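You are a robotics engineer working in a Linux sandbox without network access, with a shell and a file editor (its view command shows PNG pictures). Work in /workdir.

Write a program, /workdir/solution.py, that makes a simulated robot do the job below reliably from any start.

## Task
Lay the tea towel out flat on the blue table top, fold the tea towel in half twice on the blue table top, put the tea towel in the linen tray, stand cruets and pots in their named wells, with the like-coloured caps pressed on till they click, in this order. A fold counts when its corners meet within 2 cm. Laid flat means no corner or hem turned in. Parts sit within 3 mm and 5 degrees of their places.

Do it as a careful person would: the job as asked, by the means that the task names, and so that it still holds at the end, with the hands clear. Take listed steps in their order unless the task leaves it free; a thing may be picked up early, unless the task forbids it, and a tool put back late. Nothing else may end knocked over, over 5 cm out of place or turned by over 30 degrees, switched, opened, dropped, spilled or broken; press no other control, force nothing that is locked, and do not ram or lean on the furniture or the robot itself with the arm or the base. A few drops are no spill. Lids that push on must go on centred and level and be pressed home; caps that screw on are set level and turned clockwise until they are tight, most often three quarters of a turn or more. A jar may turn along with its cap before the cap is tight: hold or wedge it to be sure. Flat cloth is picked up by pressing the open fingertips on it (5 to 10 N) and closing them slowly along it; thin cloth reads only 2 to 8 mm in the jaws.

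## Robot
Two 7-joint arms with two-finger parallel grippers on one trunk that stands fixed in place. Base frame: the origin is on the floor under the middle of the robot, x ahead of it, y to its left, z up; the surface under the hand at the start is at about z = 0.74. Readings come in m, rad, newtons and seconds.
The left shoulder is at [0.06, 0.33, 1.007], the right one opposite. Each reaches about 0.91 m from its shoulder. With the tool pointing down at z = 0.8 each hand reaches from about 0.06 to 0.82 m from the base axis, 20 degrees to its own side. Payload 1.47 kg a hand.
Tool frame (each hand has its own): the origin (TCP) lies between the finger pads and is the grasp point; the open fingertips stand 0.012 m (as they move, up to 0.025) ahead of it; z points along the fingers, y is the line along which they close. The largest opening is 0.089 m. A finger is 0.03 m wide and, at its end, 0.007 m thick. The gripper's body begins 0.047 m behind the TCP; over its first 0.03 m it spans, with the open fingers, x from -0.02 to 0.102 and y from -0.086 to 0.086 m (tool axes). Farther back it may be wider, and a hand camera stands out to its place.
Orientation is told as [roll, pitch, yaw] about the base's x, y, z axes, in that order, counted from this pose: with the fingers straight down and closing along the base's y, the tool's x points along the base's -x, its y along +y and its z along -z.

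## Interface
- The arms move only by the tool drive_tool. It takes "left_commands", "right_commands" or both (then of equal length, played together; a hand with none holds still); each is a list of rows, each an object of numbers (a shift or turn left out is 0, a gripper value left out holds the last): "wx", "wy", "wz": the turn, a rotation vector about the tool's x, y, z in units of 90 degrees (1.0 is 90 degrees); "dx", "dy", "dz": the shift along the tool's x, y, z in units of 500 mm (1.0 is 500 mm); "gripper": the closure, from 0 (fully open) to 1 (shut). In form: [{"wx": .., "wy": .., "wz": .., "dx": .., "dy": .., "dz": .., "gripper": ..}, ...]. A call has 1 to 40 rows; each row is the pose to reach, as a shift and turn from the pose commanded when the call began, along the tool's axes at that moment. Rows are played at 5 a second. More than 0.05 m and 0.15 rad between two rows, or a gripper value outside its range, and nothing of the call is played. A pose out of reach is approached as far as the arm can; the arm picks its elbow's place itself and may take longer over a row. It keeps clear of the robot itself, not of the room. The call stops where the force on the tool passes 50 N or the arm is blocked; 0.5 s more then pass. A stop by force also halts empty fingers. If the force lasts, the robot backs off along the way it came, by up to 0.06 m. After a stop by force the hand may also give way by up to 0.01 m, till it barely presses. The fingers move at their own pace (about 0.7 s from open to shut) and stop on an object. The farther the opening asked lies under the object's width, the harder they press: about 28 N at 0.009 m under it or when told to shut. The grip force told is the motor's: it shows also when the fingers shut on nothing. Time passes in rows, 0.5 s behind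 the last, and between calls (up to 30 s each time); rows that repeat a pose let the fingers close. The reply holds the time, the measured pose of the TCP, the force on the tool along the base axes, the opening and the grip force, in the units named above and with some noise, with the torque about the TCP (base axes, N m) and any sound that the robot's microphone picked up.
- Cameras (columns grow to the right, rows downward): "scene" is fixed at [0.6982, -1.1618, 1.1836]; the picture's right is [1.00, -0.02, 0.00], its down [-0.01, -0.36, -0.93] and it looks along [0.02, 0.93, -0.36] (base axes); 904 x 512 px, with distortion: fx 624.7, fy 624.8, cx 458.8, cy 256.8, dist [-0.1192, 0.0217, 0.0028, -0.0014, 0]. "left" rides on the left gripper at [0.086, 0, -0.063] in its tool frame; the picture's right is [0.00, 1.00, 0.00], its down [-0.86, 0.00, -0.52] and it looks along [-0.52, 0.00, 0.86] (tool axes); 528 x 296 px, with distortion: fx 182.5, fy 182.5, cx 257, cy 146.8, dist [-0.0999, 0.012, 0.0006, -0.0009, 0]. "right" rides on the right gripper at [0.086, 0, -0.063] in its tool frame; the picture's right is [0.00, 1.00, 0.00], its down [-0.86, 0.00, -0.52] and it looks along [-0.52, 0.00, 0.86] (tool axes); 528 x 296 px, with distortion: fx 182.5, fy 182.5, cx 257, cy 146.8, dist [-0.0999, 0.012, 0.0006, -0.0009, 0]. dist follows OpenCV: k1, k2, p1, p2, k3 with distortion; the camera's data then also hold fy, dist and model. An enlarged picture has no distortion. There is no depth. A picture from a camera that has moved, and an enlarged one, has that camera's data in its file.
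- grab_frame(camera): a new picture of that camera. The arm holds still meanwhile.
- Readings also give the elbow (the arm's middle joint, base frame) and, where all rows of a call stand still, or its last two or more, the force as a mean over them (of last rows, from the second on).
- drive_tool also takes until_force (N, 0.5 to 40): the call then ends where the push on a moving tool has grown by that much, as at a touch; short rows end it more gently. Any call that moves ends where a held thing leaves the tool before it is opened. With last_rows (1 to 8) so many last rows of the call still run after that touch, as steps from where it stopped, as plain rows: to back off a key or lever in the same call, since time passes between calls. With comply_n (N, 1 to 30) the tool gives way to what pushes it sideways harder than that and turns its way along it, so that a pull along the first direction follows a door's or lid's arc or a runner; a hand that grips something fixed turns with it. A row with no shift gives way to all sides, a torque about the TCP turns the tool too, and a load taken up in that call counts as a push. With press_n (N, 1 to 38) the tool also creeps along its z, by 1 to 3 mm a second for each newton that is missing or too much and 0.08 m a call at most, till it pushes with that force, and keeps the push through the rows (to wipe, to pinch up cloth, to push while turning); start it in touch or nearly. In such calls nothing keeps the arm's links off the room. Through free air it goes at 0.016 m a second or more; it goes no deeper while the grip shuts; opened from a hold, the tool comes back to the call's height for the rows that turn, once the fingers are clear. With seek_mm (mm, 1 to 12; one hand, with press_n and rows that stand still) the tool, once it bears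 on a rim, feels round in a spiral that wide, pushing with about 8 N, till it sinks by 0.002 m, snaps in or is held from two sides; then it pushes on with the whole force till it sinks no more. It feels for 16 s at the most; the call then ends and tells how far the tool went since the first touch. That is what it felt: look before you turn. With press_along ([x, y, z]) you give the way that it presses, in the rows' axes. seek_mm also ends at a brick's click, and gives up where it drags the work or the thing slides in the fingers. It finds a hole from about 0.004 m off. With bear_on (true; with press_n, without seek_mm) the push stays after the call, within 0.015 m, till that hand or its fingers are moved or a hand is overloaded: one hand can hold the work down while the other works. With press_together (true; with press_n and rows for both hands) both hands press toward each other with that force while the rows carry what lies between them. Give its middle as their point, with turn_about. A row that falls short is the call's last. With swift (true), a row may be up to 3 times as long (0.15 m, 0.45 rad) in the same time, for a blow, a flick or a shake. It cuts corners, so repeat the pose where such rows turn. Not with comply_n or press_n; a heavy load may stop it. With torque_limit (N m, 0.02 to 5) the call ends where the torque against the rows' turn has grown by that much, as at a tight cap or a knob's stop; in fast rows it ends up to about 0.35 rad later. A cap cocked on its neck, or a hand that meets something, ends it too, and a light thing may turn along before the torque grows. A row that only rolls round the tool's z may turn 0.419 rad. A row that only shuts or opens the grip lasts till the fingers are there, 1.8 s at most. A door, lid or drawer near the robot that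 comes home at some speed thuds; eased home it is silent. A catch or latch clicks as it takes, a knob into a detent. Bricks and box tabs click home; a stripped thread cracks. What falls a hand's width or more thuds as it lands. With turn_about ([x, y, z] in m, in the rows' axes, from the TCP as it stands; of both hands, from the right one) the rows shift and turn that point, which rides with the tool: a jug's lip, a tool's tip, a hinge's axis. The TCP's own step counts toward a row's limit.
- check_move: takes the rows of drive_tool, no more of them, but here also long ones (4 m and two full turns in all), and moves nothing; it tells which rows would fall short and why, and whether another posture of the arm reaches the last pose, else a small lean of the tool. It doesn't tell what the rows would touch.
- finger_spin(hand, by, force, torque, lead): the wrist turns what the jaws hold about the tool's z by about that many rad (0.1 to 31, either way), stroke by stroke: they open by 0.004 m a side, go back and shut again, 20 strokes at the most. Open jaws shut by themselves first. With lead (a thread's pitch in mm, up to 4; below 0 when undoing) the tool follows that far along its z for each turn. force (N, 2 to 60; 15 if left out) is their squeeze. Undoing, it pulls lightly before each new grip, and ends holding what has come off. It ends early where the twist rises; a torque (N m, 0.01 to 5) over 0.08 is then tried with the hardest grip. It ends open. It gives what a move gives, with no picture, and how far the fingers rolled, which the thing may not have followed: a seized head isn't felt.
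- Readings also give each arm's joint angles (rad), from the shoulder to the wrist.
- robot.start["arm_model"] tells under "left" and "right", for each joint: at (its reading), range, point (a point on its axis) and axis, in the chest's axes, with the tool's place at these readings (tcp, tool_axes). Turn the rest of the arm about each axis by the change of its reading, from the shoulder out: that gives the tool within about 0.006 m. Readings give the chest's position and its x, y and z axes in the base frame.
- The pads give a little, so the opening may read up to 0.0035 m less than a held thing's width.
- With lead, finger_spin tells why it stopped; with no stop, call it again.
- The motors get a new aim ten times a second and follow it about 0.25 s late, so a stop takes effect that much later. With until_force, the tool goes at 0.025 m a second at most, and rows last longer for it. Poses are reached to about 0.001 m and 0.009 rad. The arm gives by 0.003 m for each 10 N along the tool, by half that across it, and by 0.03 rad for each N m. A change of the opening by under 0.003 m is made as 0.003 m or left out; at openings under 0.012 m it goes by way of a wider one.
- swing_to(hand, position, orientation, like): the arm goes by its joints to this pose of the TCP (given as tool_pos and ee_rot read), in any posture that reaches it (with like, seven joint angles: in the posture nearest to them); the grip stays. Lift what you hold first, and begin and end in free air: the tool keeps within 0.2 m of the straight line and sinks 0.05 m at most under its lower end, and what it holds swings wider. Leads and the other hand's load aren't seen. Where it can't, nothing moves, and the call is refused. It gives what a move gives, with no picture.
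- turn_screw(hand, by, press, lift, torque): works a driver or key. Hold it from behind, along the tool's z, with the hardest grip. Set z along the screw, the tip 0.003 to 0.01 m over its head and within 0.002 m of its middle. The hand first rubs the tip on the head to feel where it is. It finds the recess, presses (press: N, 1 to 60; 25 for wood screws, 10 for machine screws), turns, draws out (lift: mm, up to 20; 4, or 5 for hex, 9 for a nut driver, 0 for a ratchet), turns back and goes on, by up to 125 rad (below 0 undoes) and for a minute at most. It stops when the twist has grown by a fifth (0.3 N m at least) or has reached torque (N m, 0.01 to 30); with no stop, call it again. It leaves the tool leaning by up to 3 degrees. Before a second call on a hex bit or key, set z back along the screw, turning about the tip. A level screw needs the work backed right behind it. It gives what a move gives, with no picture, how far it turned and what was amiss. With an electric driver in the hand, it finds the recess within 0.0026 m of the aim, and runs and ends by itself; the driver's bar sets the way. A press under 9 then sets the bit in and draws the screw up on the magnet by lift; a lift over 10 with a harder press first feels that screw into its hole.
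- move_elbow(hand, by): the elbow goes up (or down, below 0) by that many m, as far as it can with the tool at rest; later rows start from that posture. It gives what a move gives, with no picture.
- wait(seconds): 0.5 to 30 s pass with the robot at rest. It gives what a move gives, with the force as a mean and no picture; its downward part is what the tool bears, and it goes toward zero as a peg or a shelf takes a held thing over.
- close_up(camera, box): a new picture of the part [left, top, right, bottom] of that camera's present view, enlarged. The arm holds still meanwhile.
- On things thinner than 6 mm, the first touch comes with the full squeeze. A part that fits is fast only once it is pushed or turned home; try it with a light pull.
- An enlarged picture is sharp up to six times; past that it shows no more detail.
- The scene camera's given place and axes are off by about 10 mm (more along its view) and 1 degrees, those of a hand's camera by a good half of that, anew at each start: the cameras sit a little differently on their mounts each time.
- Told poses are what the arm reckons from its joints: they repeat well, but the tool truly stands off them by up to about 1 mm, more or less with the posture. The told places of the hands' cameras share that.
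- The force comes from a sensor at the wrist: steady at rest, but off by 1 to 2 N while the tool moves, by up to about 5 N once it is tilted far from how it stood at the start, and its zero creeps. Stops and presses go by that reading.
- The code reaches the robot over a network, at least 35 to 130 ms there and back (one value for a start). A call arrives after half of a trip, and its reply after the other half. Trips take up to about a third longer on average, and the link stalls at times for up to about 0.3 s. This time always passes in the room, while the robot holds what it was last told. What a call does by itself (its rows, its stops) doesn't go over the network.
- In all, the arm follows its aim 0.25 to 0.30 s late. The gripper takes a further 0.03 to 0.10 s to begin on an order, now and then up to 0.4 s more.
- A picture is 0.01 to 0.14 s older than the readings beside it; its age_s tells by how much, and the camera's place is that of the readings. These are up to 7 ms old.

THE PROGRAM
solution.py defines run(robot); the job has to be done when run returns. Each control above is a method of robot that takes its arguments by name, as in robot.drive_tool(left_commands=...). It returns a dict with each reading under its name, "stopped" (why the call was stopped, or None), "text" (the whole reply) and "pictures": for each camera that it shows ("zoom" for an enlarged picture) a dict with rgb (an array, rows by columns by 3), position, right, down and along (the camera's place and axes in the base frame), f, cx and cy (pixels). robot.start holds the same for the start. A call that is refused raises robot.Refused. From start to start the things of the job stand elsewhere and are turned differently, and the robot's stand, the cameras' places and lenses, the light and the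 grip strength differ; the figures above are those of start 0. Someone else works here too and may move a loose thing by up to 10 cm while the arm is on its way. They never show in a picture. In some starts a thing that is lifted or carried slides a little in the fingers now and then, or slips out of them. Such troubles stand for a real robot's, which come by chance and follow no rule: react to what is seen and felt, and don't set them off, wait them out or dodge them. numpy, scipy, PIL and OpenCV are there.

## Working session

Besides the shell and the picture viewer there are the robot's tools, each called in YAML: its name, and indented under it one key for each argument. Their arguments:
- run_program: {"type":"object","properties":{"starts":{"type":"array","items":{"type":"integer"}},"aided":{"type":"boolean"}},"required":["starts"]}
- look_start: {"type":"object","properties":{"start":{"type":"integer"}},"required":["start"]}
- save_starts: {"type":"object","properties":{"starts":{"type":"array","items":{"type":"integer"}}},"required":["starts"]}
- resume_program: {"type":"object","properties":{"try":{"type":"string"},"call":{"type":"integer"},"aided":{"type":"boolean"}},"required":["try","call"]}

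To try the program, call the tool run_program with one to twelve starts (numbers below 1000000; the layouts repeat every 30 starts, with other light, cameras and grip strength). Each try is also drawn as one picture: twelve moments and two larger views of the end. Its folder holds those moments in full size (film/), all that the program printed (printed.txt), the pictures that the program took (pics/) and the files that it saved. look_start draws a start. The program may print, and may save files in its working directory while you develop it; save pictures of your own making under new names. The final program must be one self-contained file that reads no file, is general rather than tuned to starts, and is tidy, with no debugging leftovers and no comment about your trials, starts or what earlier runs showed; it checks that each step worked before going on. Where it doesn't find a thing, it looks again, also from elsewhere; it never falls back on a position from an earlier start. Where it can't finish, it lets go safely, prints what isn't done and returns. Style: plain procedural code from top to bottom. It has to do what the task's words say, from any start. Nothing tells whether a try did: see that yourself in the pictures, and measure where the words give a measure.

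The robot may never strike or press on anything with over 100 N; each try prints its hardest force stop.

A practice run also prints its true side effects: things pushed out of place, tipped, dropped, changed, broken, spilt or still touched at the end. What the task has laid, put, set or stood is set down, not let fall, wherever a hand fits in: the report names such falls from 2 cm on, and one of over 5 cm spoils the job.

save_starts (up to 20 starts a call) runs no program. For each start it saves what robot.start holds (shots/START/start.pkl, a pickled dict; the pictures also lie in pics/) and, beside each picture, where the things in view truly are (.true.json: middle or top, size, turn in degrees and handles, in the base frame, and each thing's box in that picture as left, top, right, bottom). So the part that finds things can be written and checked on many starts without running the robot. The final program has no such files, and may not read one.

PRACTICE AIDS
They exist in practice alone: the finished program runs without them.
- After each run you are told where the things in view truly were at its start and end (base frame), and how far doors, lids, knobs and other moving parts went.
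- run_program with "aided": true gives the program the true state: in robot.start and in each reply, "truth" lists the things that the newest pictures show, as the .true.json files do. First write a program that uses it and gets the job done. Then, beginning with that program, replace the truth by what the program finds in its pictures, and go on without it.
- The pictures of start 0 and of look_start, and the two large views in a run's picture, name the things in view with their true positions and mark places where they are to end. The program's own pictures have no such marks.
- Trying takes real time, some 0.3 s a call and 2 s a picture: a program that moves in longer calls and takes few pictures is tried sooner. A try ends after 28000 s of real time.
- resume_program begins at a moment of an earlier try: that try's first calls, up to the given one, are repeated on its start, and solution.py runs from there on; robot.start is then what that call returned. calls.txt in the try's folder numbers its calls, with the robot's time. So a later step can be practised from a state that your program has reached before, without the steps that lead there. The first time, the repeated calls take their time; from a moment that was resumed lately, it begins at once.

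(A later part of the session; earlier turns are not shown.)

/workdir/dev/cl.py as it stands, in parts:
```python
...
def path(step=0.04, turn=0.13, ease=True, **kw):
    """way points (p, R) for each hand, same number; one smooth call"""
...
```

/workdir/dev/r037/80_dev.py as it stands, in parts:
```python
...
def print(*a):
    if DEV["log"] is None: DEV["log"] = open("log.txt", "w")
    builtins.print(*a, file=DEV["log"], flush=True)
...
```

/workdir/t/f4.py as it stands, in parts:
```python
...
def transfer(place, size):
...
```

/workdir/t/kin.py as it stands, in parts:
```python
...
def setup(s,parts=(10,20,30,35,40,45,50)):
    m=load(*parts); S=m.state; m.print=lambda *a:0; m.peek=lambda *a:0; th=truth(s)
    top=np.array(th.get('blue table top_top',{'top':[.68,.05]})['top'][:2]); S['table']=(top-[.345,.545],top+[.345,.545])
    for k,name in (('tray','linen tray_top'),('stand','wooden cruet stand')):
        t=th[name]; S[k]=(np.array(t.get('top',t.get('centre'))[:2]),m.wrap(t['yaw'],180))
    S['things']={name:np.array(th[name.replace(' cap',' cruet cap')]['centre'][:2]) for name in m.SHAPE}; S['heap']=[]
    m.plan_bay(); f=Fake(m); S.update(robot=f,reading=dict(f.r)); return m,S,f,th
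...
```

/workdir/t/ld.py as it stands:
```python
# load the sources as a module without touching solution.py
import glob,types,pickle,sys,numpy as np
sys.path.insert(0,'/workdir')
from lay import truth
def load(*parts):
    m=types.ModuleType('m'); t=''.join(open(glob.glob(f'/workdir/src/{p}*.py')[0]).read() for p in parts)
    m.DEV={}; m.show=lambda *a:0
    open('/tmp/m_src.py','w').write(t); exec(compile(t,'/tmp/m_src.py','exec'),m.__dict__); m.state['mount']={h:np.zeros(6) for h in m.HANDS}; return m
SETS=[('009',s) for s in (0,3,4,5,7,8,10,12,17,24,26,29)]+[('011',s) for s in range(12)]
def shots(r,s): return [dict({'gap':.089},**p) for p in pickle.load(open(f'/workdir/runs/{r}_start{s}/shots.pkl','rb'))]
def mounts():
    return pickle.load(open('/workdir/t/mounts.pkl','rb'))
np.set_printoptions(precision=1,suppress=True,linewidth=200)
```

View /workdir/v.png

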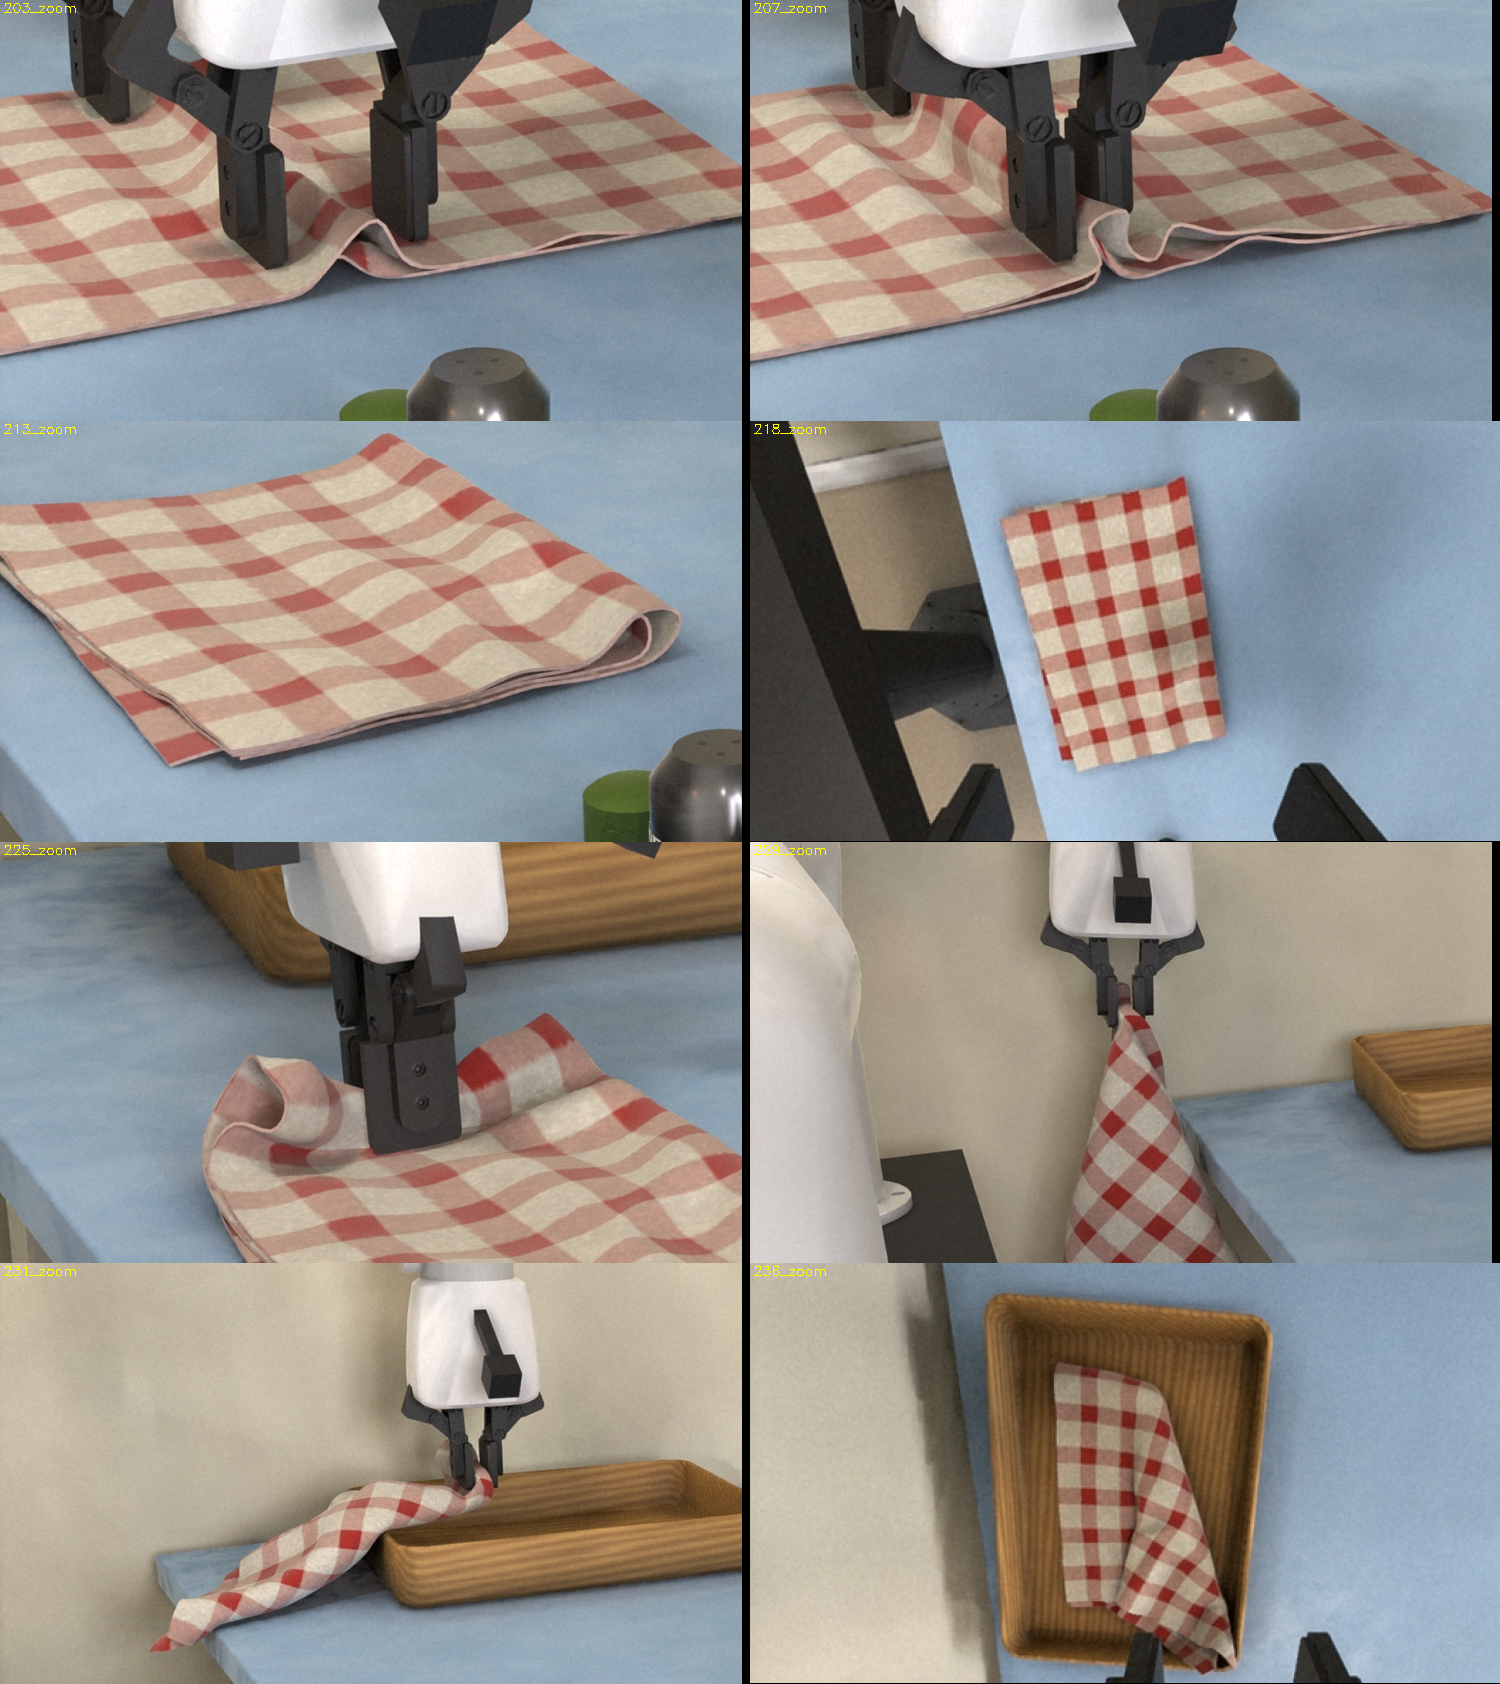

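```bash
cd /workdir
cat t/kin.py; cat t/dls.py | head -80; cat t/fake.py | head -80
```

```text
# kinematic dry run of the cloth pipeline: DLS arm, stubbed vision
import sys; sys.path.insert(0,'/workdir/t')
import os; os.environ['OMP_NUM_THREADS']='1'; os.environ['OPENBLAS_NUM_THREADS']='1'
from ld import *
import ik as IK, inspect, time
from scipy.spatial.transform import Rotation as R
M=IK.M; D=np.diag([-1.,1,-1])
PRE={h:(np.array(M[h]['point'],float),np.array(M[h]['axis'],float)/np.linalg.norm(M[h]['axis'],axis=1,keepdims=True),np.array(M[h]['tcp']),np.array(M[h]['tool_axes']).T,np.array(M[h]['at']),np.array(M[h]['range'])) for h in ('left','right')}
def fkj(h,q):
    P0,A0,p,T,at,_=PRE[h]; rs=R.from_rotvec(A0*(q-at)[:,None]).as_matrix(); Q=np.eye(3); t=np.zeros(3); P=np.zeros((7,3)); A=np.zeros((7,3))
    for i in range(7):
        P[i]=Q@P0[i]+t; A[i]=Q@A0[i]; t=t+Q@(P0[i]-rs[i]@P0[i]); Q=Q@rs[i]
    p=Q@p+t
    return p+[0,0,1.007],Q@T,np.vstack([np.cross(A,p-P).T,A.T]),P+[0,0,1.007]
def solve(h,q,t,n=4):
    rg=PRE[h][5]
    for it in range(n):
        p,T,J,_=fkj(h,q); e=np.r_[t[0]-p,R.from_matrix(t[1]@T.T).as_rotvec()]
        if np.abs(e).max()<2e-4: break
        dq=J.T@np.linalg.solve(J@J.T+1e-4*np.eye(6),e); q=np.clip(q+dq*min(1,0.3/np.abs(dq).max()),rg[:,0],rg[:,1])
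    p,T,J,P=fkj(h,q)
    return q,np.linalg.norm(t[0]-p),R.from_matrix(t[1]@T.T).magnitude(),P
class Fake:
    class Refused(Exception): pass
    def __init__(s,m):
        s.m=m; s.r=dict(t=0,stopped=None); s.q={}; s.notes={}
        for h in m.HANDS:
            s.r[h+'_finger_gap']=.089; s.r[h+'_grip_force']=20; s.r[h+'_ft_torque']=0
            s.swing_to(h,m.REST[h],R.from_matrix(m.attitude(0,5)@D).as_euler('xyz'),[0,-.3,0,1.9,0,1.3,0])
    def P(s,h): return np.array(s.r[h+'_tool_pos']),R.from_euler('xyz',s.r[h+'_ee_rot']).as_matrix()@D
    def put(s,h,p,T): s.r[h+'_tool_pos']=list(p); s.r[h+'_ee_rot']=list(R.from_matrix(T@D).as_euler('xyz'))
    def swing_to(s,hand,position,orientation,like):
        s.r[hand+'_tool_pos']=position; s.r[hand+'_ee_rot']=orientation; s.q[hand]=solve(hand,np.array(like,float),s.P(hand),60)[0]; s.r['t']+=2; return dict(s.r)
    def wait(s,seconds): return dict(s.r)
    def note(s,what,v):
        who=[f.function+(':%d'%f.lineno if f.function in s.lines else '') for f in inspect.stack(0)[2:10] if f.function not in ('call','play','travel','carry','trail','<module>','go')][:2]
        k=what+' '+'<'.join(who); s.notes[k]=max(s.notes.get(k,-9e9),round(v))
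    lines=()
    def drive_tool(s,**k):
        m=s.m; hs=[h for h in m.HANDS if h+'_commands' in k]; o={h:s.P(h) for h in hs}
        n=len(k[hs[0]+'_commands']); assert 1<=n<=40 and all(len(k[h+'_commands'])==n for h in hs)
        for i in range(n):
            for h in hs:
                w=k[h+'_commands'][i]; p0,R0=o[h]; p,T=s.P(h)
                q=p0+R0@[w.get(a,0)*.5 for a in('dx','dy','dz')]; Q=R0@R.from_rotvec([w.get(a,0)*np.pi/2 for a in('wx','wy','wz')]).as_matrix()
                assert np.linalg.norm(q-p)<=.05 and R.from_matrix(T.T@Q).magnitude()<=.15,(np.linalg.norm(q-p),R.from_matrix(T.T@Q).magnitude())
                if 'gripper' in w: s.r[h+'_finger_gap']=max(.002,.089*(1-w['gripper']))
                s.put(h,q,Q); s.q[h],e,a,P=solve(h,s.q[h],(q,Q),8)
                if e>.004 or a>.04: s.note(h[0]+' short'+str([j+1 for j in range(7) if min(abs(s.q[h][j]-PRE[h][5][j]))<.01]),e*1000+a*100)
                if s.q[h][5]<0: s.note(h[0]+' J6neg',-np.degrees(s.q[h][5]))
                if h=='left' and P[3][1]>m.state['table'][1][1]-.09: s.note('elbow-wall',1000*(P[3][1]-m.state['table'][1][1]+.09))
            pts={h:s.P(h)[0]+m.hand_points(s.r[h+'_finger_gap'])@s.P(h)[1].T for h in m.HANDS}
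            d=np.linalg.norm(pts['left'][:,None]-pts['right'],axis=-1).min()
            if d<.02: s.note('hands',20-1000*d)
            for h in hs:
                b=pts[h][-37:]
                low=b[m.on_table(b,-.01)][:,2].min(initial=9)-.74
                if low<.008: s.note(h[0]+' body-table',8-1000*low)
                for kind,size,hh in (('tray',m.TRAY_SIZE,.05),('stand',m.STAND_SIZE,.024)):
                    c=m.clear_of(pts[h],m.state[kind],size); g=np.maximum(c if kind=='stand' else np.abs(c+.006)-.006,pts[h][:,2]-.74-hh).min()
                    if g<.004: s.note(h[0]+' '+kind,4-1000*g)
        s.r['t']+=.5+.2*n
        return dict(s.r)
def setup(s,parts=(10,20,30,35,40,45,50)):
    m=load(*parts); S=m.state; m.print=lambda *a:0; m.peek=lambda *a:0; th=truth(s)
    top=np.array(th.get('blue table top_top',{'top':[.68,.05]})['top'][:2]); S['table']=(top-[.345,.545],top+[.345,.545])
    for k,name in (('tray','linen tray_top'),('stand','wooden cruet stand')):
        t=th[name]; S[k]=(np.array(t.get('top',t.get('centre'))[:2]),m.wrap(t['yaw'],180))
    S['things']={name:np.array(th[name.replace(' cap',' cruet cap')]['centre'][:2]) for name in m.SHAPE}; S['heap']=[]
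    m.plan_bay(); f=Fake(m); S.update(robot=f,reading=dict(f.r)); return m,S,f,th
def poly(c): return np.concatenate([np.linspace(a,b,150,endpoint=False) for a,b in zip(c,np.roll(c,-1,0))])
if __name__=='__main__':
  for s in map(int,sys.argv[1:]):
    m,S,f,th=setup(s); m.DEV.update(truth=[dict(name='tea towel',own_corners=np.zeros((4,3)),lies_open=0)],n=0); S['blue']=0
    m.towel=lambda:m.DEV['truth'][0]; m.enlargement=lambda *a:{}; m.snapshot=lambda *a:{}
    heap=poly(np.array(th['tea towel']['corners'])[:,:2]); B=lambda L:poly(np.array([m.bay(*p)[:2] for p in L]))
    W=lambda x,k:B([(x,.111),(x+k*.074,0),(x,-.111),(x+k*.15,-.211),(x+k*.15,.211)])
    rect=lambda a,b,w:B([(a,w/2),(a,-w/2),(b,-w/2),(b,w/2)])
    Q=[heap,W(.14,1),W(.24,-1),rect(.02,.497,.317),rect(.02,.258,.317),None,rect(.02,.18,.238)]
    m.towel_outline=lambda *a:Q.pop(0)
    m.lowest_point=lambda P,p: m.tip_of('left' if p[1]>0 else 'right')+[0.03,0.02,-0.53]
    pt=m.pull_taut; m.pull_taut=lambda l:pt(l-.055)
    try:
        m.spread_towel('right',heap)
        o=m.look_down_on(m.bay(.24,0),.33); m.fold(*m.place_of(m.quad_of(o)),.045,8)
        o=m.look_down_on(m.bay(.14,0),.26); c=m.turn_left(m.place_of(m.quad_of(o))[0]); Q[0]=poly(m.rectangle(c,(.317,.238),S['bay'][1]))
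        o=m.look_down_on(c,.26); m.fold(*m.place_of(m.quad_of(o)),.07,10)
        o=m.look_down_on(m.bay(.1,0),.22); m.put_in_tray(*m.place_of(m.quad_of(o)))
    except m.Trouble as e: print('TROUBLE',e)
    print(s,np.round(S['bay'][0]*100),S['bay'][1],'front %.2f'%S['table'][0][0],'t%.0f'%f.r['t'],f.notes,flush=True)
import sys; sys.path.insert(0,'/workdir/t')
from ik import *
from ld import load
m=load('10')
def fkj(h,q):
    mm=M[h]; P=np.array(mm['point'],float); A=np.array(mm['axis'],float); p=np.array(mm['tcp']); T=np.array(mm['tool_axes']).T
    for i in range(6,-1,-1):
        r=R.from_rotvec(A[i]*(q[i]-mm['at'][i])).as_matrix(); o=P[i].copy()
        P[i+1:]=o+(P[i+1:]-o)@r.T; A[i+1:]=A[i+1:]@r.T; p=o+r@(p-o); T=r@T
    return p+[0,0,1.007],T,np.vstack([np.cross(A,p-P).T,A.T])
def go(h,q,poses,W=np.ones(7),n=12,pull=0.0,q0=np.radians([0,-17,0,110,0,75,0])):
    q=np.array(q,float); lo=1e9
    for goal in poses:
        a=fkj(h,q)[:2]
        for s in np.linspace(0,1,n+1)[1:]:
            t=m.between(a,goal,s)
            for it in range(3):
                p,T,J=fkj(h,q); e=np.r_[t[0]-p,R.from_matrix(t[1]@T.T).as_rotvec()]
                Jw=J/W; Ji=Jw.T@np.linalg.inv(Jw@Jw.T+1e-5*np.eye(6))
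                dq=Ji@e/W
                dq+=pull*(np.eye(7)-np.linalg.pinv(J)@J)@(q0-q)
                q+=dq*min(1,0.3/np.abs(dq).max())
    return q
D=lambda q:np.round(np.degrees(q)).astype(int).tolist()
if __name__=='__main__':
  for W,pull in ((np.ones(7),0),(np.ones(7),0.01),(np.array([2,2,2,2,1,1,1.]),0)):
    print(W,pull)
    ax=m.attitude(0,40)
    q=ik('right',(np.array(m.REST['right']),m.attitude(0,5)),np.array([0,-.3,0,1.9,0,1.3,0]),0)[0]; print(D(q))
    q=go('right',q,[(np.array([.479,-.126,.899]),ax)],W,pull=pull); print(D(q),'[42,-6,-10,158,24,-12,6]')
    q=go('right',np.radians([42,-6,-10,158,24,-12,6]),[(np.array([.495,-.092,.84]),ax),(np.array([.495,-.092,.77]),ax)],W,pull=pull); print(D(q),'[36,32,14,137,64,-39,-23]')
    q=go('right',np.radians([39,33,13,133,69,-38,-26]),[(np.array([.46,-.074,.86]),ax),(np.array([.40,-.074,.97]),m.attitude(0,30)),(np.array([.466,-.075,.968]),m.attitude(0,30))],W,pull=pull); print(D(q),'[28,11,21,107,144,-47,-112]')
    q=go('left',np.radians([50,28,-19,63,-11,81,107]),[(np.array([.475,.193,.899]),ax)],W,pull=pull); print(D(q),'[40,-9,-35,146,-116,-6,122]')
    q=go('left',np.radians([40,-9,-35,146,-116,-6,122]),[(np.array([.494,.159,.84]),ax),(np.array([.494,.159,.77]),ax)],W,pull=pull); print(D(q),'[42,17,-20,137,-132,15,156]')
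# kinematic stand-in for the robot: checks row limits and catches coding slips
import pickle,sys,numpy as np,importlib.util,json
from scipy.spatial.transform import Rotation as Rot
sys.path.insert(0,'/workdir')
D=np.diag([-1.,1,-1])
class Fake:
    class Refused(Exception): pass
    def __init__(s,n):
        from lay import truth
        s.start=pickle.load(open(f'/workdir/shots/{n}/start.pkl','rb')); s.start['truth']=list(truth(n).values()); s.r=dict(s.start); s.r.pop('truth')
    def P(s,h): return np.array(s.r[h+'_tool_pos']),Rot.from_euler('xyz',s.r[h+'_ee_rot']).as_matrix()@D
    def put(s,h,p,R): s.r[h+'_tool_pos']=list(p); s.r[h+'_ee_rot']=list(Rot.from_matrix(R@D).as_euler('xyz'))
    def swing_to(s,hand,position,orientation,like): s.r[hand+'_tool_pos']=position; s.r[hand+'_ee_rot']=orientation; return dict(s.r)
    def wait(s,seconds): return dict(s.r)
    def drive_tool(s,**k):
        for h in('left','right'):
            if h+'_commands' not in k: continue
            p0,R0=s.P(h); p,R=p0,R0; rows=k[h+'_commands']; assert 1<=len(rows)<=40; json.dumps(k)
            for w in rows:
                q=p0+R0@[w.get(a,0)*.5 for a in('dx','dy','dz')]; Q=R0@Rot.from_rotvec([w.get(a,0)*np.pi/2 for a in('wx','wy','wz')]).as_matrix()
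                assert np.linalg.norm(q-p)<=.05 and Rot.from_matrix(R.T@Q).magnitude()<=.15,(np.linalg.norm(q-p),Rot.from_matrix(R.T@Q).magnitude())
                p,R=q,Q
                if 'gripper' in w: s.r[h+'_finger_gap']=max(.002,.089*(1-w['gripper']))
                if s.mod.np.linalg.norm(s.mod.wrist_offset(h,(p,R)))>.635 and not getattr(s,'far',0): s.far=1; print('FAR',h,p)
            s.put(h,p,R)
        s.r['t']+=.5+.2*len(rows)
        return dict(s.r)
    def grab_frame(s,camera): return dict(pictures={camera:s.start['pictures'][camera]})
    def close_up(s,camera,box): return dict(pictures={'zoom':s.start['pictures'][camera]})
def load():
    sp=importlib.util.spec_from_file_location('sol','/workdir/solution.py'); m=importlib.util.module_from_spec(sp); sp.loader.exec_module(m); return m
if __name__=='__main__':
  import os; os.chdir('/tmp')
  for n in map(int,sys.argv[1:]):
    m=load(); f=Fake(n); f.mod=m
    def outl(pic,c,r):
        R=m.rectangle(m.bay(.24,0),(.48,.32),m.state['bay'][1]) if r>.3 else m.rectangle(np.array(c),(.1,.1),45)
        return np.concatenate([np.linspace(a,b,100) for a,b in zip(R,np.roll(R,-1,0))])
    m.towel_outline=outl
    m.lowest_point=lambda P,p: m.tip_of('left' if p[1]>0 else 'right')+[0.05,0.02,-0.3 if f.r['t']<25 else -0.54] # hang
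    m.true_corners=lambda: m.rectangle(m.bay(.24,0),(.48,.32),m.state['bay'][1]); m.DEV['truth']=f.start['truth']; m.peek=lambda *a:0
    m.run(f); print(n,open('log.txt').read().splitlines()[0],'t',f.r['t'],[l for l in open('log.txt') if 'TROUBLE' in l])
```

```bash
cd /workdir && cat src/50_items.py
```

```text
# ---------------------------------------------------------------- cruets, pots and caps: planning

CAP_SEAT = 0.09
CRUET_OF = {"green cap": "oil cruet", "purple cap": "vinegar cruet"}


def hand_points(gap):
    """Points on the fingers, the gripper's body and its camera, in the tool's axes."""
    fingers = [(x, side * (gap / 2 + out), z) for z, thick in ((0.025, 0.007), (0.005, 0.012), (-0.015, 0.02), (-0.035, 0.035))
               for out in (0, thick) for x in (-0.015, 0, 0.015) for side in (-1, 1)]
    body = [(x, y, z) for x, z in ((-0.02, -0.047), (0.02, -0.047), (-0.038, -0.08), (-0.045, -0.13))
            for y in np.linspace(-0.075, 0.075, 7)]
    camera = [(x, y, -0.047) for x in (0.05, 0.075, 0.102) for y in (-0.025, 0, 0.025)]
    return np.array(fingers + body + camera)


def room_for(points, skipped):
    """How far points stay from the stand, the tray, a heaped towel and the small things that are not skipped."""
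    heights = points[:, 2] - TABLE_Z
    gaps = [np.maximum(clear_of(points, state[kind], size), heights - height)
            for kind, size, height in (("stand", STAND_SIZE, STAND_HEIGHT - 0.006), ("tray", TRAY_SIZE, TRAY_HEIGHT))]
    if len(state["heap"]):
        gaps.append(np.maximum(np.linalg.norm(points[:, None, :2] - state["heap"], axis=-1).min(axis=1), heights - 0.03) + 0.003)
    for name, place in state["things"].items():
        shape, apart = SHAPE[name], np.linalg.norm(points[:, :2] - place, axis=1)
        if name not in skipped:
            gaps += [np.maximum(apart - shape["radius"], heights - shape["shoulder"] - 0.01),
                     np.maximum(apart - CAP["radius"], heights - shape["height"] - 0.009)]
    return float(np.min(gaps))


def grasp_pose(name, foot, azimuth, tilt):
    """The pose in which the hand holds a thing whose foot is at this point."""
    axes, angle = attitude(azimuth, tilt), math.radians(tilt)
    height = SHAPE[name]["grip"] + 0.01 * math.cos(angle) + 0.015 * math.sin(angle)
    return foot + [0, 0, height] - (FINGERTIP - 0.01) * axes[:, 2], axes


def foot_of(name):
    return above(state["things"][name], floor_at(state["things"][name]))


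def open_gap(name):
    return 2 * SHAPE[name]["radius"] + 0.016


def plan_move(name, goal):
    """The lean with which to move a thing, and the azimuths at which to take it and to set it down."""
    points = hand_points(open_gap(name))

    def best_side(foot, tilt):
        options = [(-1.0, 0)]
        for azimuth in range(-120, 121, 15):
            pose = grasp_pose(name, foot, azimuth, tilt)
            if not (too_far("right", raised(pose, max(0.04, TABLE_Z + 0.15 - pose[0][2])), 0.625) or too_near("right", pose)):
                room = min(room_for(pose[0] + points @ pose[1].T, [name]), 0.01)
                options.append((room - 1e-5 * abs(azimuth - outward("right", foot)), azimuth))
        return max(options)

    plans = [(tilt, best_side(foot_of(name), tilt), best_side(goal, tilt)) for tilt in range(0, 51, 5)]
    tilt, taking, setting = max(plans, key=lambda plan: min(plan[1][0], plan[2][0]) - 5e-5 * plan[0])
    print("PLAN", name, tilt, np.round(taking[0] * 1000), taking[1], np.round(setting[0] * 1000), setting[1])  #dev
    if min(taking[0], setting[0]) < -0.006:
        raise Trouble(f"there is no room to move the {name}")
    return tilt, taking[1], setting[1]


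def carrying_way(name, start, end, radius):
    """Poses that take a held thing from over one pose to over another, no higher than what lies between asks."""
    foot = ring(state["things"][name], radius + 0.004, floor_at(state["things"][name]))
    points = np.vstack([hand_points(2 * SHAPE[name]["radius"]), (foot - start[0]) @ start[1]])
    for lift in np.arange(0.02, 0.15, 0.01):
        way = [raised(pose, max(start[0][2] + lift, end[0][2] + 0.035) - pose[0][2]) for pose in (start, end)]
        poses = [between(*way, share) for share in np.linspace(0, 1, 30)]
        if room_for(np.vstack([position + points @ axes.T for position, axes in poses]), [name]) > 0.014:
            break
    return way


def clear_spot(name, reach):
    """The place, this far from the shoulder, at which the leaning hand has most room."""
    places = table_points(0.02, 0.08)
    places = places[(np.abs(np.linalg.norm(places - SHOULDER["right"][:2], axis=1) - reach) < 0.02) & (places[:, 1] < 0.05)]
    return max(places, key=lambda place: room_for(np.array([above(place + along * heading(outward("right", place)), 0)
                                                            for along in np.arange(-0.15, 0.16, 0.05)]), [name]))


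# ---------------------------------------------------------------- cruets, pots and caps: handling

def holds(name):
    return abs(gap_of("right") - 2 * SHAPE[name]["radius"] + 0.001) < 0.005


def height_over(pose):
    return pose_of("right")[0][2] - pose[0][2]


def relocate(name):
    """Search the table, and then the stand, for a thing that is no longer where it was."""
    try:
        return search("right", name, lambda views: find_thing(views, name, least=0.45), [snapshot("right")])
    except Trouble:
        fly({"right": view_pose("right", state["stand"][0] - [0.1, 0], 0.3)})
        return search("right", name, lambda views: find_thing(views, name, floor=STAND_HEIGHT), [snapshot("right")])


def examine(name):
    """Look at a thing from overhead, searching for it if need be; gives the way its top end points."""
    for _ in range(3):
        place = state["things"][name]
        fly({"right": view_pose("right", place, 0.27)}, gap=FULL_GAP)
        picture = enlargement("right", ring(place, 0.13))
        DEV.setdefault("shots", []).append(dict(picture, tag="exam " + name, truth=DEV.get("truth"), state={k: state[k] for k in ("mount", "blue", "table", "tray", "stand", "wells")}, things=dict(state["things"])))  #dev
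        rough = find_thing([picture], name, place, 0.06, 0.4, floor_at(place))
        found = None if rough is None else fit_resting(picture, name, rough)
        print("EXAM", name, found, DEV.get("score"), DEV.get("rest"), found and miss(name, found[0]))  #dev
        if found:
            state["things"][name] = found[0]
            return found[1]
        state["things"][name] = relocate(name)
    raise Trouble(f"the {name} is not to be seen")


def grasp(name, pose, clearance):
    """Sink round a thing from this far above the pose that holds it, and close the jaws."""
    travel({"right": [raised(pose, clearance)]}, gap=open_gap(name))
    if travel({"right": [pose]}, step=0.005, until_force=5):
        raise Trouble(f"the fingers met something on their way round the {name}")
    play({"right": [(pose, 2 * SHAPE[name]["radius"] + 0.004)] * 2})
    set_gap(["right"], 2 * SHAPE[name]["radius"] - 0.01)
    if not holds(name):
        raise Trouble(f"the {name} is not in the fingers")
    state["taken"] = pose


def bring(name, end, radius):
    """Carry the held thing, which is this wide round its middle, to just over the pose that sets it down."""
    way = carrying_way(name, pose_of("right"), end, radius)
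    for poses, step in ((way[:1], 0.012), (way[1:] + [raised(end, 0.034)], 0.035)):
        travel({"right": poses}, step=step)
        if not holds(name):
            raise Slipped(f"the {name} has slipped out of the fingers")


def fetch(name, goal):
    """Pick up a standing thing and bring it over its goal; gives the pose that sets it down there."""
    tilt, taking, setting = plan_move(name, goal)
    fly({"right": raised(grasp_pose(name, foot_of(name), taking, tilt), 0.08)}, gap=open_gap(name))
    place = measure(close_view("right", name), name)
    print("SEEN", name, None if place is None else miss(name, place))  #dev
    if place is None or distance(place, state["things"][name]) > 0.01:
        raise Trouble(f"the {name} has moved")
    state["things"][name] = place
    grasp(name, grasp_pose(name, foot_of(name), taking, tilt), SHAPE[name]["height"] - SHAPE[name]["grip"] + 0.01)
    end = grasp_pose(name, goal, setting, tilt)
    bring(name, end, SHAPE[name]["radius"])
    return end


def lower_till_touch(pose):
    """Sink gently to a little under a pose; true if the hand met something."""
    return travel({"right": [raised(pose, height_over(pose)), raised(pose, -0.006)]}, step=0.0022, until_force=4)


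def press_down(force, rows, **options):
    """Push straight down with a force; true if a click was heard."""
    pose = pose_of("right")
    heard = str(play({"right": [(pose, None)] * rows}, press_n=force, press_along=(-pose[1][2]).tolist(), **options).get("heard"))
    print("PRESS", force, options, heard, (pose_of("right")[0] - pose[0]) * 1000)  #dev
    return "snap" in heard or "click" in heard


def release(name, place):
    play({"right": [(raised(pose_of("right"), 0.001), open_gap(name) - 0.006)] * 4})
    state["things"][name], state["taken"] = place[:2], None
    travel({"right": [raised(pose_of("right"), SHAPE[name]["height"] - SHAPE[name]["grip"] + 0.015)]}, step=0.03)


def move_on_table(name, place):
    lower_till_touch(fetch(name, above(place, 0)))
    release(name, place)


def take_back(name):
    """Set a thing that is still in the fingers down where it was taken, and lift the hand clear."""
    start, state["taken"] = state["taken"], None
    if start and gap_of("right") > 2 * SHAPE[name]["radius"] - 0.009:
        travel({"right": carrying_way(name, start, pose_of("right"), SHAPE[name]["radius"])[::-1]}, step=0.025)
        lower_till_touch(start)
    set_gap(["right"], open_gap(name))
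    rest("right")


def toppled_grip(name, place, top, axes):
    """The pose with these axes that holds the body of a thing that lies, or stands either way up, at this place."""
    shape = SHAPE[name]
    point = above(place, floor_at(place) + (shape["height"] / 2 if top[2] else shape["radius"])) - 0.008 * (shape is CRUET) * top
    return point - (FINGERTIP + 0.0125 - shape["radius"]) * axes[:, 2], axes


def shift_toppled(name, top, goal):
    """Take a thing that is not upright to another place as it is, and turn its top end outward as far as the wrist allows."""
    place, straight = state["things"][name], outward("right", goal)
    azimuth = straight if top[2] else bearing(top)
    if abs(wrap(azimuth - straight)) > (90 if SHAPE[name] is CAP else 125):
        azimuth, straight = wrap(azimuth + 180), straight - 110 * (SHAPE[name] is not CAP)
    start = toppled_grip(name, place, top, tip_pose("right", above(place, SAFE_HEIGHT), azimuth)[1])
    start = raised(start, max(0.0, TABLE_Z + 0.002 - (start[0] + hand_points(open_gap(name)) @ start[1].T)[:, 2].min()))
    turn = about_z(straight - azimuth)
    end = above(goal, 0) + turn @ (start[0] - foot_of(name)), turn @ start[1]
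    fly({"right": raised(start, 0.06)}, gap=open_gap(name))
    grasp(name, start, 0.04)
    bring(name, end, SHAPE[name]["height"] / 2)
    lower_till_touch(end)
    release(name, goal)


def tip_over(name, top):
    """Give a thing a quarter turn that raises the end which points outward and turns its foot outward."""
    place = state["things"][name]
    azimuth = outward("right", place) + (0 if top[2] else wrap(bearing(top) - outward("right", place), 180))
    goal = place + 0.06 * heading(azimuth)
    start = toppled_grip(name, place, top, attitude(azimuth, -28))
    end = toppled_grip(name, goal, np.append(heading(azimuth), 0) if top[2] else UP, attitude(azimuth, 59))
    fly({"right": raised(start, 0.06)}, gap=open_gap(name))
    grasp(name, start, 0.04)
    bring(name, end, SHAPE[name]["radius"])
    lower_till_touch(end)
    release(name, goal)
    travel({"right": [tip_pose("right", above(place, 0.17), azimuth)]})
    rest("right")


def set_upright(name, top):
    """Take the next step toward standing a toppled thing up again."""
    place, spot_with_room = state["things"][name], clear_spot(name, 0.52)
    askew = not top[2] and abs(wrap(bearing(top) - outward("right", place), 180 if SHAPE[name] is CAP else 360)) > 25
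    if askew or distance(place, spot_with_room) > 0.035:
        shift_toppled(name, top, spot_with_room)
    else:
        tip_over(name, top)


def persist(name, step):
    """Look at a thing and do a step with it, again and again till the step tells that it has worked."""
    for _ in range(16):
        top = examine(name)
        try:
            if step(name, top):
                return
        except Trouble as trouble:
            print(f"Trying again: {trouble}.")
            report("retry"); peek(state["things"][name], 130)  #dev
            take_back(name)
    raise Trouble(f"the {name} could not be put in its place")


# ---------------------------------------------------------------- filling the stand

def seat(name):
    """Where the foot of a thing belongs."""
    return spot(state["stand"], *state["wells"][CRUET_OF.get(name, name)], WELL_FLOOR + CAP_SEAT * (name in CRUET_OF))


def locate_stand():
    """Measure the stand from above and read which well is which."""
    for _ in range(4):
        centre = state["stand"][0]
        fly({"right": view_pose("right", centre, 0.28)}, gap=FULL_GAP)
        picture = enlargement("right", ring(centre, 0.125, STAND_HEIGHT))
        DEV.setdefault("shots", []).append(dict(picture, tag="stand", truth=DEV.get("truth"), mount=state["mount"], blue=state["blue"]))  #dev
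        rough = state["stand"] if state["wells"] else find_stand([picture])
        if rough is not None:
            if not state["wells"]:
                rough, state["wells"] = read_labels(picture, fit_stand(picture, rough)[0])
            place, sharpness = fit_stand(picture, rough)
            print("STAND", miss("wooden cruet stand", place[0]), round(sharpness, 2), round(place[1], 1))  #dev
            if sharpness > 0.25:
                state["stand"] = place
                state["things"].update({name: seat(name)[:2] for name in state["done"] if name in SHAPE})
                return
        state["wells"] = None
        state["stand"] = search("right", "cruet stand", find_stand, [snapshot("right")])
    raise Trouble("the cruet stand could not be measured")


def work_in(name, end):
    """Lower a held thing into its seat, letting the hand give way to the rim; true if it sinks all the way."""
    if not lower_till_touch(end):
        raise Trouble(f"the seat of the {name} is not where it was")
    print("TOUCH", name, round(height_over(end) * 1000, 1))  #dev
    for options in ({"comply_n": 1}, {"comply_n": 1}, {"seek_mm": 6}):
        if height_over(end) > 0.005:
            press_down(8, 8, **options)
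    return height_over(end) <= 0.005


def press_top(name, force):
    """Press on a thing in its seat with the shut fingertips; true if its top is then as low as it should be."""
    top = seat(name) + SHAPE[name]["height"] * UP
    position, axes = tip_pose("right", top, outward("right", top), level=True)
    pose = position + 0.015 * axes[:, 0] * (axes[2, 0] > 0.04), axes
    fly({"right": raised(pose, 0.03)}, gap=0.0)
    touched = lower_till_touch(pose)
    print("TOP", name, touched, round(height_over(pose) * 1000, 1))  #dev
    clicked = touched and height_over(pose) < 0.012 and press_down(force, 8)
    low = touched and height_over(pose) < 0.003 - 0.0003 * force
    print("TOP", name, clicked, round(height_over(pose) * 1000, 1))  #dev
    travel({"right": [raised(pose, 0.04)]}, step=0.02)
    return clicked or low


def stand_in_well(name, goal):
    if distance(state["things"][name], goal) < 0.006 and press_top(name, 4):
        return True
    sunk = work_in(name, fetch(name, goal))
    release(name, goal)
    if DEV.get("top"): print("CHECK", press_top(name, 4))  #dev
    return sunk or press_top(name, 4)


def put_cap_on(name, goal):
    origin = state["things"][name]
    on_neck = work_in(name, fetch(name, goal))
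    clicked = press_down(21, 7)
    if not (on_neck or clicked):
        raise Trouble(f"the {name} does not go on")
    release(name, goal)
    if DEV.get("top"): print("CHECK", press_top(name, 26))  #dev
    if not (clicked or press_top(name, 26) or press_top(name, 34)):
        state["things"][name] = origin
        raise Trouble(f"the {name} has not clicked home")
    return True


def put_in_place(name, top):
    """Take a thing to its seat, or a step toward that: upright first, and farther out where the hand has to lean far."""
    if top[2] < 1:
        return set_upright(name, top)
    locate_stand()
    goal, reach = seat(name), distance(state["things"][name], SHOULDER["right"])
    if reach < 0.6 and plan_move(name, goal)[0] > 5 + 40 * reach:
        return move_on_table(name, clear_spot(name, 0.66))
    return put_cap_on(name, goal) if name in CRUET_OF else stand_in_well(name, goal)


def fill_stand():
    """Stand the pots and cruets in their wells, the farther one of each pair first, and cap the cruets."""
    rest("left")
    locate_stand()
    for pair in (("salt pot", "pepper pot"), ("oil cruet", "vinegar cruet"), CRUET_OF):
        for name in sorted(pair, key=lambda name: -distance(seat(name), SHOULDER["right"])):
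            persist(name, put_in_place)
            state["done"].append(name)
            report(name)  #dev


# ---------------------------------------------------------------- making room for the towel

def plan_bay():
    """The place, between tray and stand, in which the towel is to be spread."""
    others = [rectangle(state[kind][0], size, state[kind][1]) for kind, size in (("tray", TRAY_SIZE), ("stand", STAND_SIZE))]

    def merit(place):
        outline = rectangle(place[0] + TOWEL_LENGTH / 2 * heading(place[1]), (TOWEL_LENGTH, TOWEL_WIDTH), place[1])
        room = [separation(outline, other) for other in others]
        reach = max(distance(outline[3], SHOULDER["left"]), distance(outline[2], SHOULDER["right"]))
        return min(*room, 0.04) + 0.1 * min(*room, 0.08) - 0.001 * abs(place[1]) - 0.02 * abs(place[0][1]) - max(0.0, reach - 0.88)

    front = max(state["table"][0][0] + 0.025, 0.31)
    state["bay"] = max(((np.array([front + TOWEL_WIDTH / 2 * abs(heading(yaw)[1]), y]), yaw)
                        for yaw in range(-16, 17, 4) for y in np.arange(-0.2, 0.2, 0.01)), key=merit)


def out_of_the_way(name, places):
    """By how much a thing standing at these places would be out of the way of the work on the towel."""
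    margin = {0.02: 0.06, 0.06: 0.085, 0.102: 0.16}[SHAPE[name]["height"]]
    room = clear_of(places, (bay(0.2, 0)[:2], state["bay"][1]), (0.7, TOWEL_WIDTH))
    return np.minimum(room, np.linalg.norm(places[:, None] - state["heap"], axis=-1).min(axis=1) + 0.02) - margin


def park(name, top):
    """Move a thing that is in the towel's way over to the right."""
    here = state["things"][name]
    if out_of_the_way(name, here[None])[0] > -0.01:
        return True
    places = table_points(0.01, 0.04 if top[2] else 0.07)
    reach = np.linalg.norm(places - SHOULDER["right"][:2], axis=1)
    places = places[(reach > 0.3) & (reach < 0.72) & (places[:, 1] < bay(0.2, 0)[1])]
    apart = np.min([np.linalg.norm(places - place, axis=1) - 0.07 for other, place in state["things"].items() if other != name]
                   + [clear_of(places, state["stand"], STAND_SIZE) - 0.055], axis=0) - 0.03 * (not top[2])
    merit = 2 * np.minimum(apart, 0) + np.minimum(out_of_the_way(name, places), 0) + 0.1 * np.minimum(apart, 0.03)
    goal = places[np.argmax(merit - 0.02 * np.linalg.norm(places - here, axis=1))]
    if top[2] < 1:
        shift_toppled(name, top, goal)
    else:
        move_on_table(name, goal)
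    return True


def make_room():
    for name in sorted(SHAPE, key=lambda name: (-SHAPE[name]["height"], state["things"][name][1])):
        if out_of_the_way(name, state["things"][name][None])[0] < -0.01:
            persist(name, park)
```

```bash
cd /workdir && cat > t/lays.py <<'E'
import sys; sys.path.insert(0,'/workdir/t')
from kin import *
for s in range(30):
    m,S,f,th=setup(s)
    print(s,'front %.3f'%S['table'][0][0],'y %.2f..%.2f'%(S['table'][0][1],S['table'][1][1]),'bay',np.round(S['bay'][0]*100),S['bay'][1],'tray',np.round(S['tray'][0]*100),S['tray'][1], 'stand',np.round(S['stand'][0]*100))
E
python3 t/lays.py
```

```text
0 front 0.385 y -0.60..0.50 bay [42. -4.] 4 tray [64. 28.] 11.0 stand [ 70. -28.]
1 front 0.385 y -0.50..0.60 bay [41.  9.] 0 tray [69. 45.] -2.0 stand [ 77. -22.]
2 front 0.335 y -0.55..0.55 bay [36.  0.] 0 tray [63. 38.] -4.0 stand [ 74. -42.]
3 front 0.385 y -0.55..0.55 bay [41. -2.] 0 tray [67. 35.] 23.0 stand [ 81. -31.]
4 front 0.335 y -0.60..0.50 bay [36.  0.] 0 tray [52. 34.] -4.0 stand [ 68. -29.]
5 front 0.235 y -0.50..0.60 bay [31. -5.] 0 tray [56. 33.] 24.0 stand [ 68. -36.]
6 front 0.285 y -0.45..0.65 bay [31.  6.] 0 tray [50. 43.] -9.0 stand [ 74. -23.]
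7 front 0.435 y -0.50..0.60 bay [46.  0.] 0 tray [70. 41.] 6.0 stand [ 73. -32.]
8 front 0.285 y -0.45..0.65 bay [31. 10.] 0 tray [47. 42.] 2.0 stand [ 76. -17.]
9 front 0.385 y -0.60..0.50 bay [ 41. -10.] 0 tray [66. 26.] -13.0 stand [ 79. -40.]
10 front 0.385 y -0.50..0.60 bay [41. -6.] 0 tray [61. 30.] 18.0 stand [ 82. -36.]
11 front 0.385 y -0.55..0.55 bay [41. -1.] 0 tray [68. 37.] -6.0 stand [ 67. -41.]
12 front 0.335 y -0.60..0.50 bay [ 36. -17.] 0 tray [62. 23.] 25.0 stand [ 82. -47.]
13 front 0.385 y -0.55..0.55 bay [41.  1.] 0 tray [60. 39.] -1.0 stand [ 72. -31.]
14 front 0.335 y -0.45..0.65 bay [36.  3.] 0 tray [66. 49.] 2.0 stand [ 67. -28.]
15 front 0.335 y -0.60..0.50 bay [ 36. -14.] 0 tray [56. 28.] 25.0 stand [ 69. -49.]
16 front 0.335 y -0.55..0.55 bay [36. -6.] 0 tray [66. 33.] 21.0 stand [ 82. -37.]
17 front 0.385 y -0.60..0.50 bay [41. -8.] 0 tray [63. 27.] 2.0 stand [ 85. -38.]
18 front 0.285 y -0.60..0.50 bay [ 31. -13.] 0 tray [47. 24.] 3.0 stand [ 65. -48.]
19 front 0.285 y -0.60..0.50 bay [ 31. -12.] 0 tray [53. 24.] -22.0 stand [ 69. -40.]
20 front 0.235 y -0.50..0.60 bay [31. -3.] 0 tray [54. 34.] -15.0 stand [ 66. -32.]
21 front 0.285 y -0.45..0.65 bay [31.  8.] 0 tray [60. 48.] 1.0 stand [ 70. -25.]
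22 front 0.335 y -0.45..0.65 bay [36.  4.] 0 tray [66. 41.] -16.0 stand [ 71. -26.]
23 front 0.335 y -0.50..0.60 bay [36. -4.] 0 tray [67. 32.] -17.0 stand [ 78. -30.]
24 front 0.335 y -0.50..0.60 bay [36. -6.] 0 tray [68. 29.] -12.0 stand [ 80. -34.]
25 front 0.285 y -0.55..0.55 bay [33.  0.] 8 tray [58. 36.] 8.0 stand [ 79. -24.]
26 front 0.285 y -0.50..0.60 bay [31. -6.] 0 tray [54. 30.] -15.0 stand [ 53. -34.]
27 front 0.385 y -0.60..0.50 bay [ 41. -10.] 0 tray [64. 24.] -2.0 stand [ 79. -42.]
28 front 0.285 y -0.55..0.55 bay [31. -2.] 0 tray [53. 31.] -2.0 stand [ 71. -31.]
29 front 0.335 y -0.60..0.50 bay [ 40. -15.] 16 tray [56. 20.] 28.0 stand [ 76. -28.]
```

```bash
cd /workdir && for s in 4 6 8 11; do echo "== $s"; grep -n -B7 -A3 "did not get where" runs/037_start$s/log.txt | head -24 | cut -c1-230; done
```

```text
== 4
301-280 fly<press_top t590/2258 R[647,-251,913] F[0,1,0] g0.0/22
302-281 lower_till_touch<press_top t594/2264 R[648,-251,882] F[0,1,1] g0.0/22 STOP stopped in row 18 (right hand): the force on the tool changed by as much as was asked; the
303-TOP purple cap True -0.2
304-282 press_down<press_top t596/2269 R[652,-250,882] F[-6,0,26] g0.0/22
305-PRESS 26 {} None [3.4 0.4 0.1]
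306-TOP purple cap False -0.1
307-283 press_top<put_cap_on t598/2273 R[644,-251,903] F[0,1,0] g0.0/22
308:Trying again: the right hand did not get where it was sent.
309-TRUTH retry woo[681,-292,752]/0 oil[635,-315,798]/0 vin[649,-251,798]/0 sal[704,-330,777]/0 pep[717,-265,777]/0 gre[414,-479,750]/0 pur[649,-251,847]/0
310-285 set_gap<take_back t599/2277 R[644,-251,903] F[0,1,0] g43.3/0
311-286 rise<rest t601/2279 R[644,-251,965] F[0,1,0] g43.3/0
== 6
336-327 fly<press_top t661/2360 R[706,-192,912] F[1,0,-1] g0.0/21
337-328 lower_till_touch<press_top t666/2366 R[708,-191,883] F[1,0,0] g0.0/20 STOP stopped in row 18 (right hand): the force on the tool changed by as much as was asked; the
338-TOP green cap True 0.6
339-329 press_down<press_top t668/2371 R[710,-190,883] F[-5,-2,26] g0.0/20
340-PRESS 26 {} None [2.8 1.1 0.2]
341-TOP green cap False 0.8
342-330 press_top<put_cap_on t669/2373 R[704,-192,900] F[1,0,-1] g0.0/21
343:Trying again: the right hand did not get where it was sent.
344-TRUTH retry woo[741,-231,752]/0 oil[708,-192,798]/0 vin[773,-189,798]/0 sal[709,-262,777]/0 pep[775,-259,777]/0 gre[708,-191,848]/0 pur[773,-189,847]/0
345-332 set_gap<take_back t671/2377 R[704,-192,900] F[1,0,-1] g43.2/0
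346-333 rise<rest t672/2380 R[703,-192,964] F[1,0,-1] g43.2/0
== 8
431-416 fly<press_top t810/2928 R[719,-141,911] F[0,-1,0] g0.0/22
432-417 lower_till_touch<press_top t814/2934 R[720,-139,882] F[0,0,1] g0.0/22 STOP stopped in row 18 (right hand): the force on the tool changed by as much as was asked; the
433-TOP purple cap True -0.4
434-418 press_down<press_top t817/2938 R[722,-139,882] F[-6,-2,26] g0.0/22
435-PRESS 26 {} None [1.9 0.7 0.3]
436-TOP purple cap False -0.1
437-419 press_top<put_cap_on t818/2940 R[718,-140,899] F[1,-1,0] g0.0/23
438:Trying again: the right hand did not get where it was sent.
439-TRUTH retry woo[760,-173,752]/0 oil[719,-206,798]/0 vin[721,-139,798]/0 sal[790,-206,777]/0 pep[790,-140,777]/0 gre[677,-311,750]/0 pur[721,-139,847]/0
440-421 set_gap<take_back t819/2943 R[717,-140,899] F[0,0,0] g42.4/0
441-422 rise<rest t821/2945 R[716,-141,964] F[0,-1,0] g42.4/0
== 11
393-401 fly<press_top t772/2795 R[689,-360,913] F[-1,-1,1] g0.0/22
394-402 lower_till_touch<press_top t776/2801 R[689,-360,883] F[-1,0,2] g0.0/22 STOP stopped in row 17 (right hand): the force on the tool changed by as much as was asked; the
395-TOP purple cap True 0.7
396-403 press_down<press_top t779/2806 R[691,-360,882] F[-7,-1,25] g0.0/22 !!heard: snap
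397-PRESS 26 {} snap [ 2.   0.  -1.2]
398-TOP purple cap True -0.5
399-404 press_top<put_cap_on t780/2808 R[687,-360,903] F[-1,0,1] g0.0/23
400:Trying again: the right hand did not get where it was sent.
401-TRUTH retry woo[667,-408,752]/0 oil[625,-376,798]/0 vin[690,-361,798]/0 sal[643,-445,777]/0 pep[706,-429,777]/0 gre[624,-247,750]/0 pur[690,-361,847]/0
402-406 set_gap<take_back t782/2812 R[687,-360,903] F[-1,0,1] g43.2/0
403-407 rise<rest t783/2813 R[686,-360,965] F[-1,0,1] g43.2/0
```

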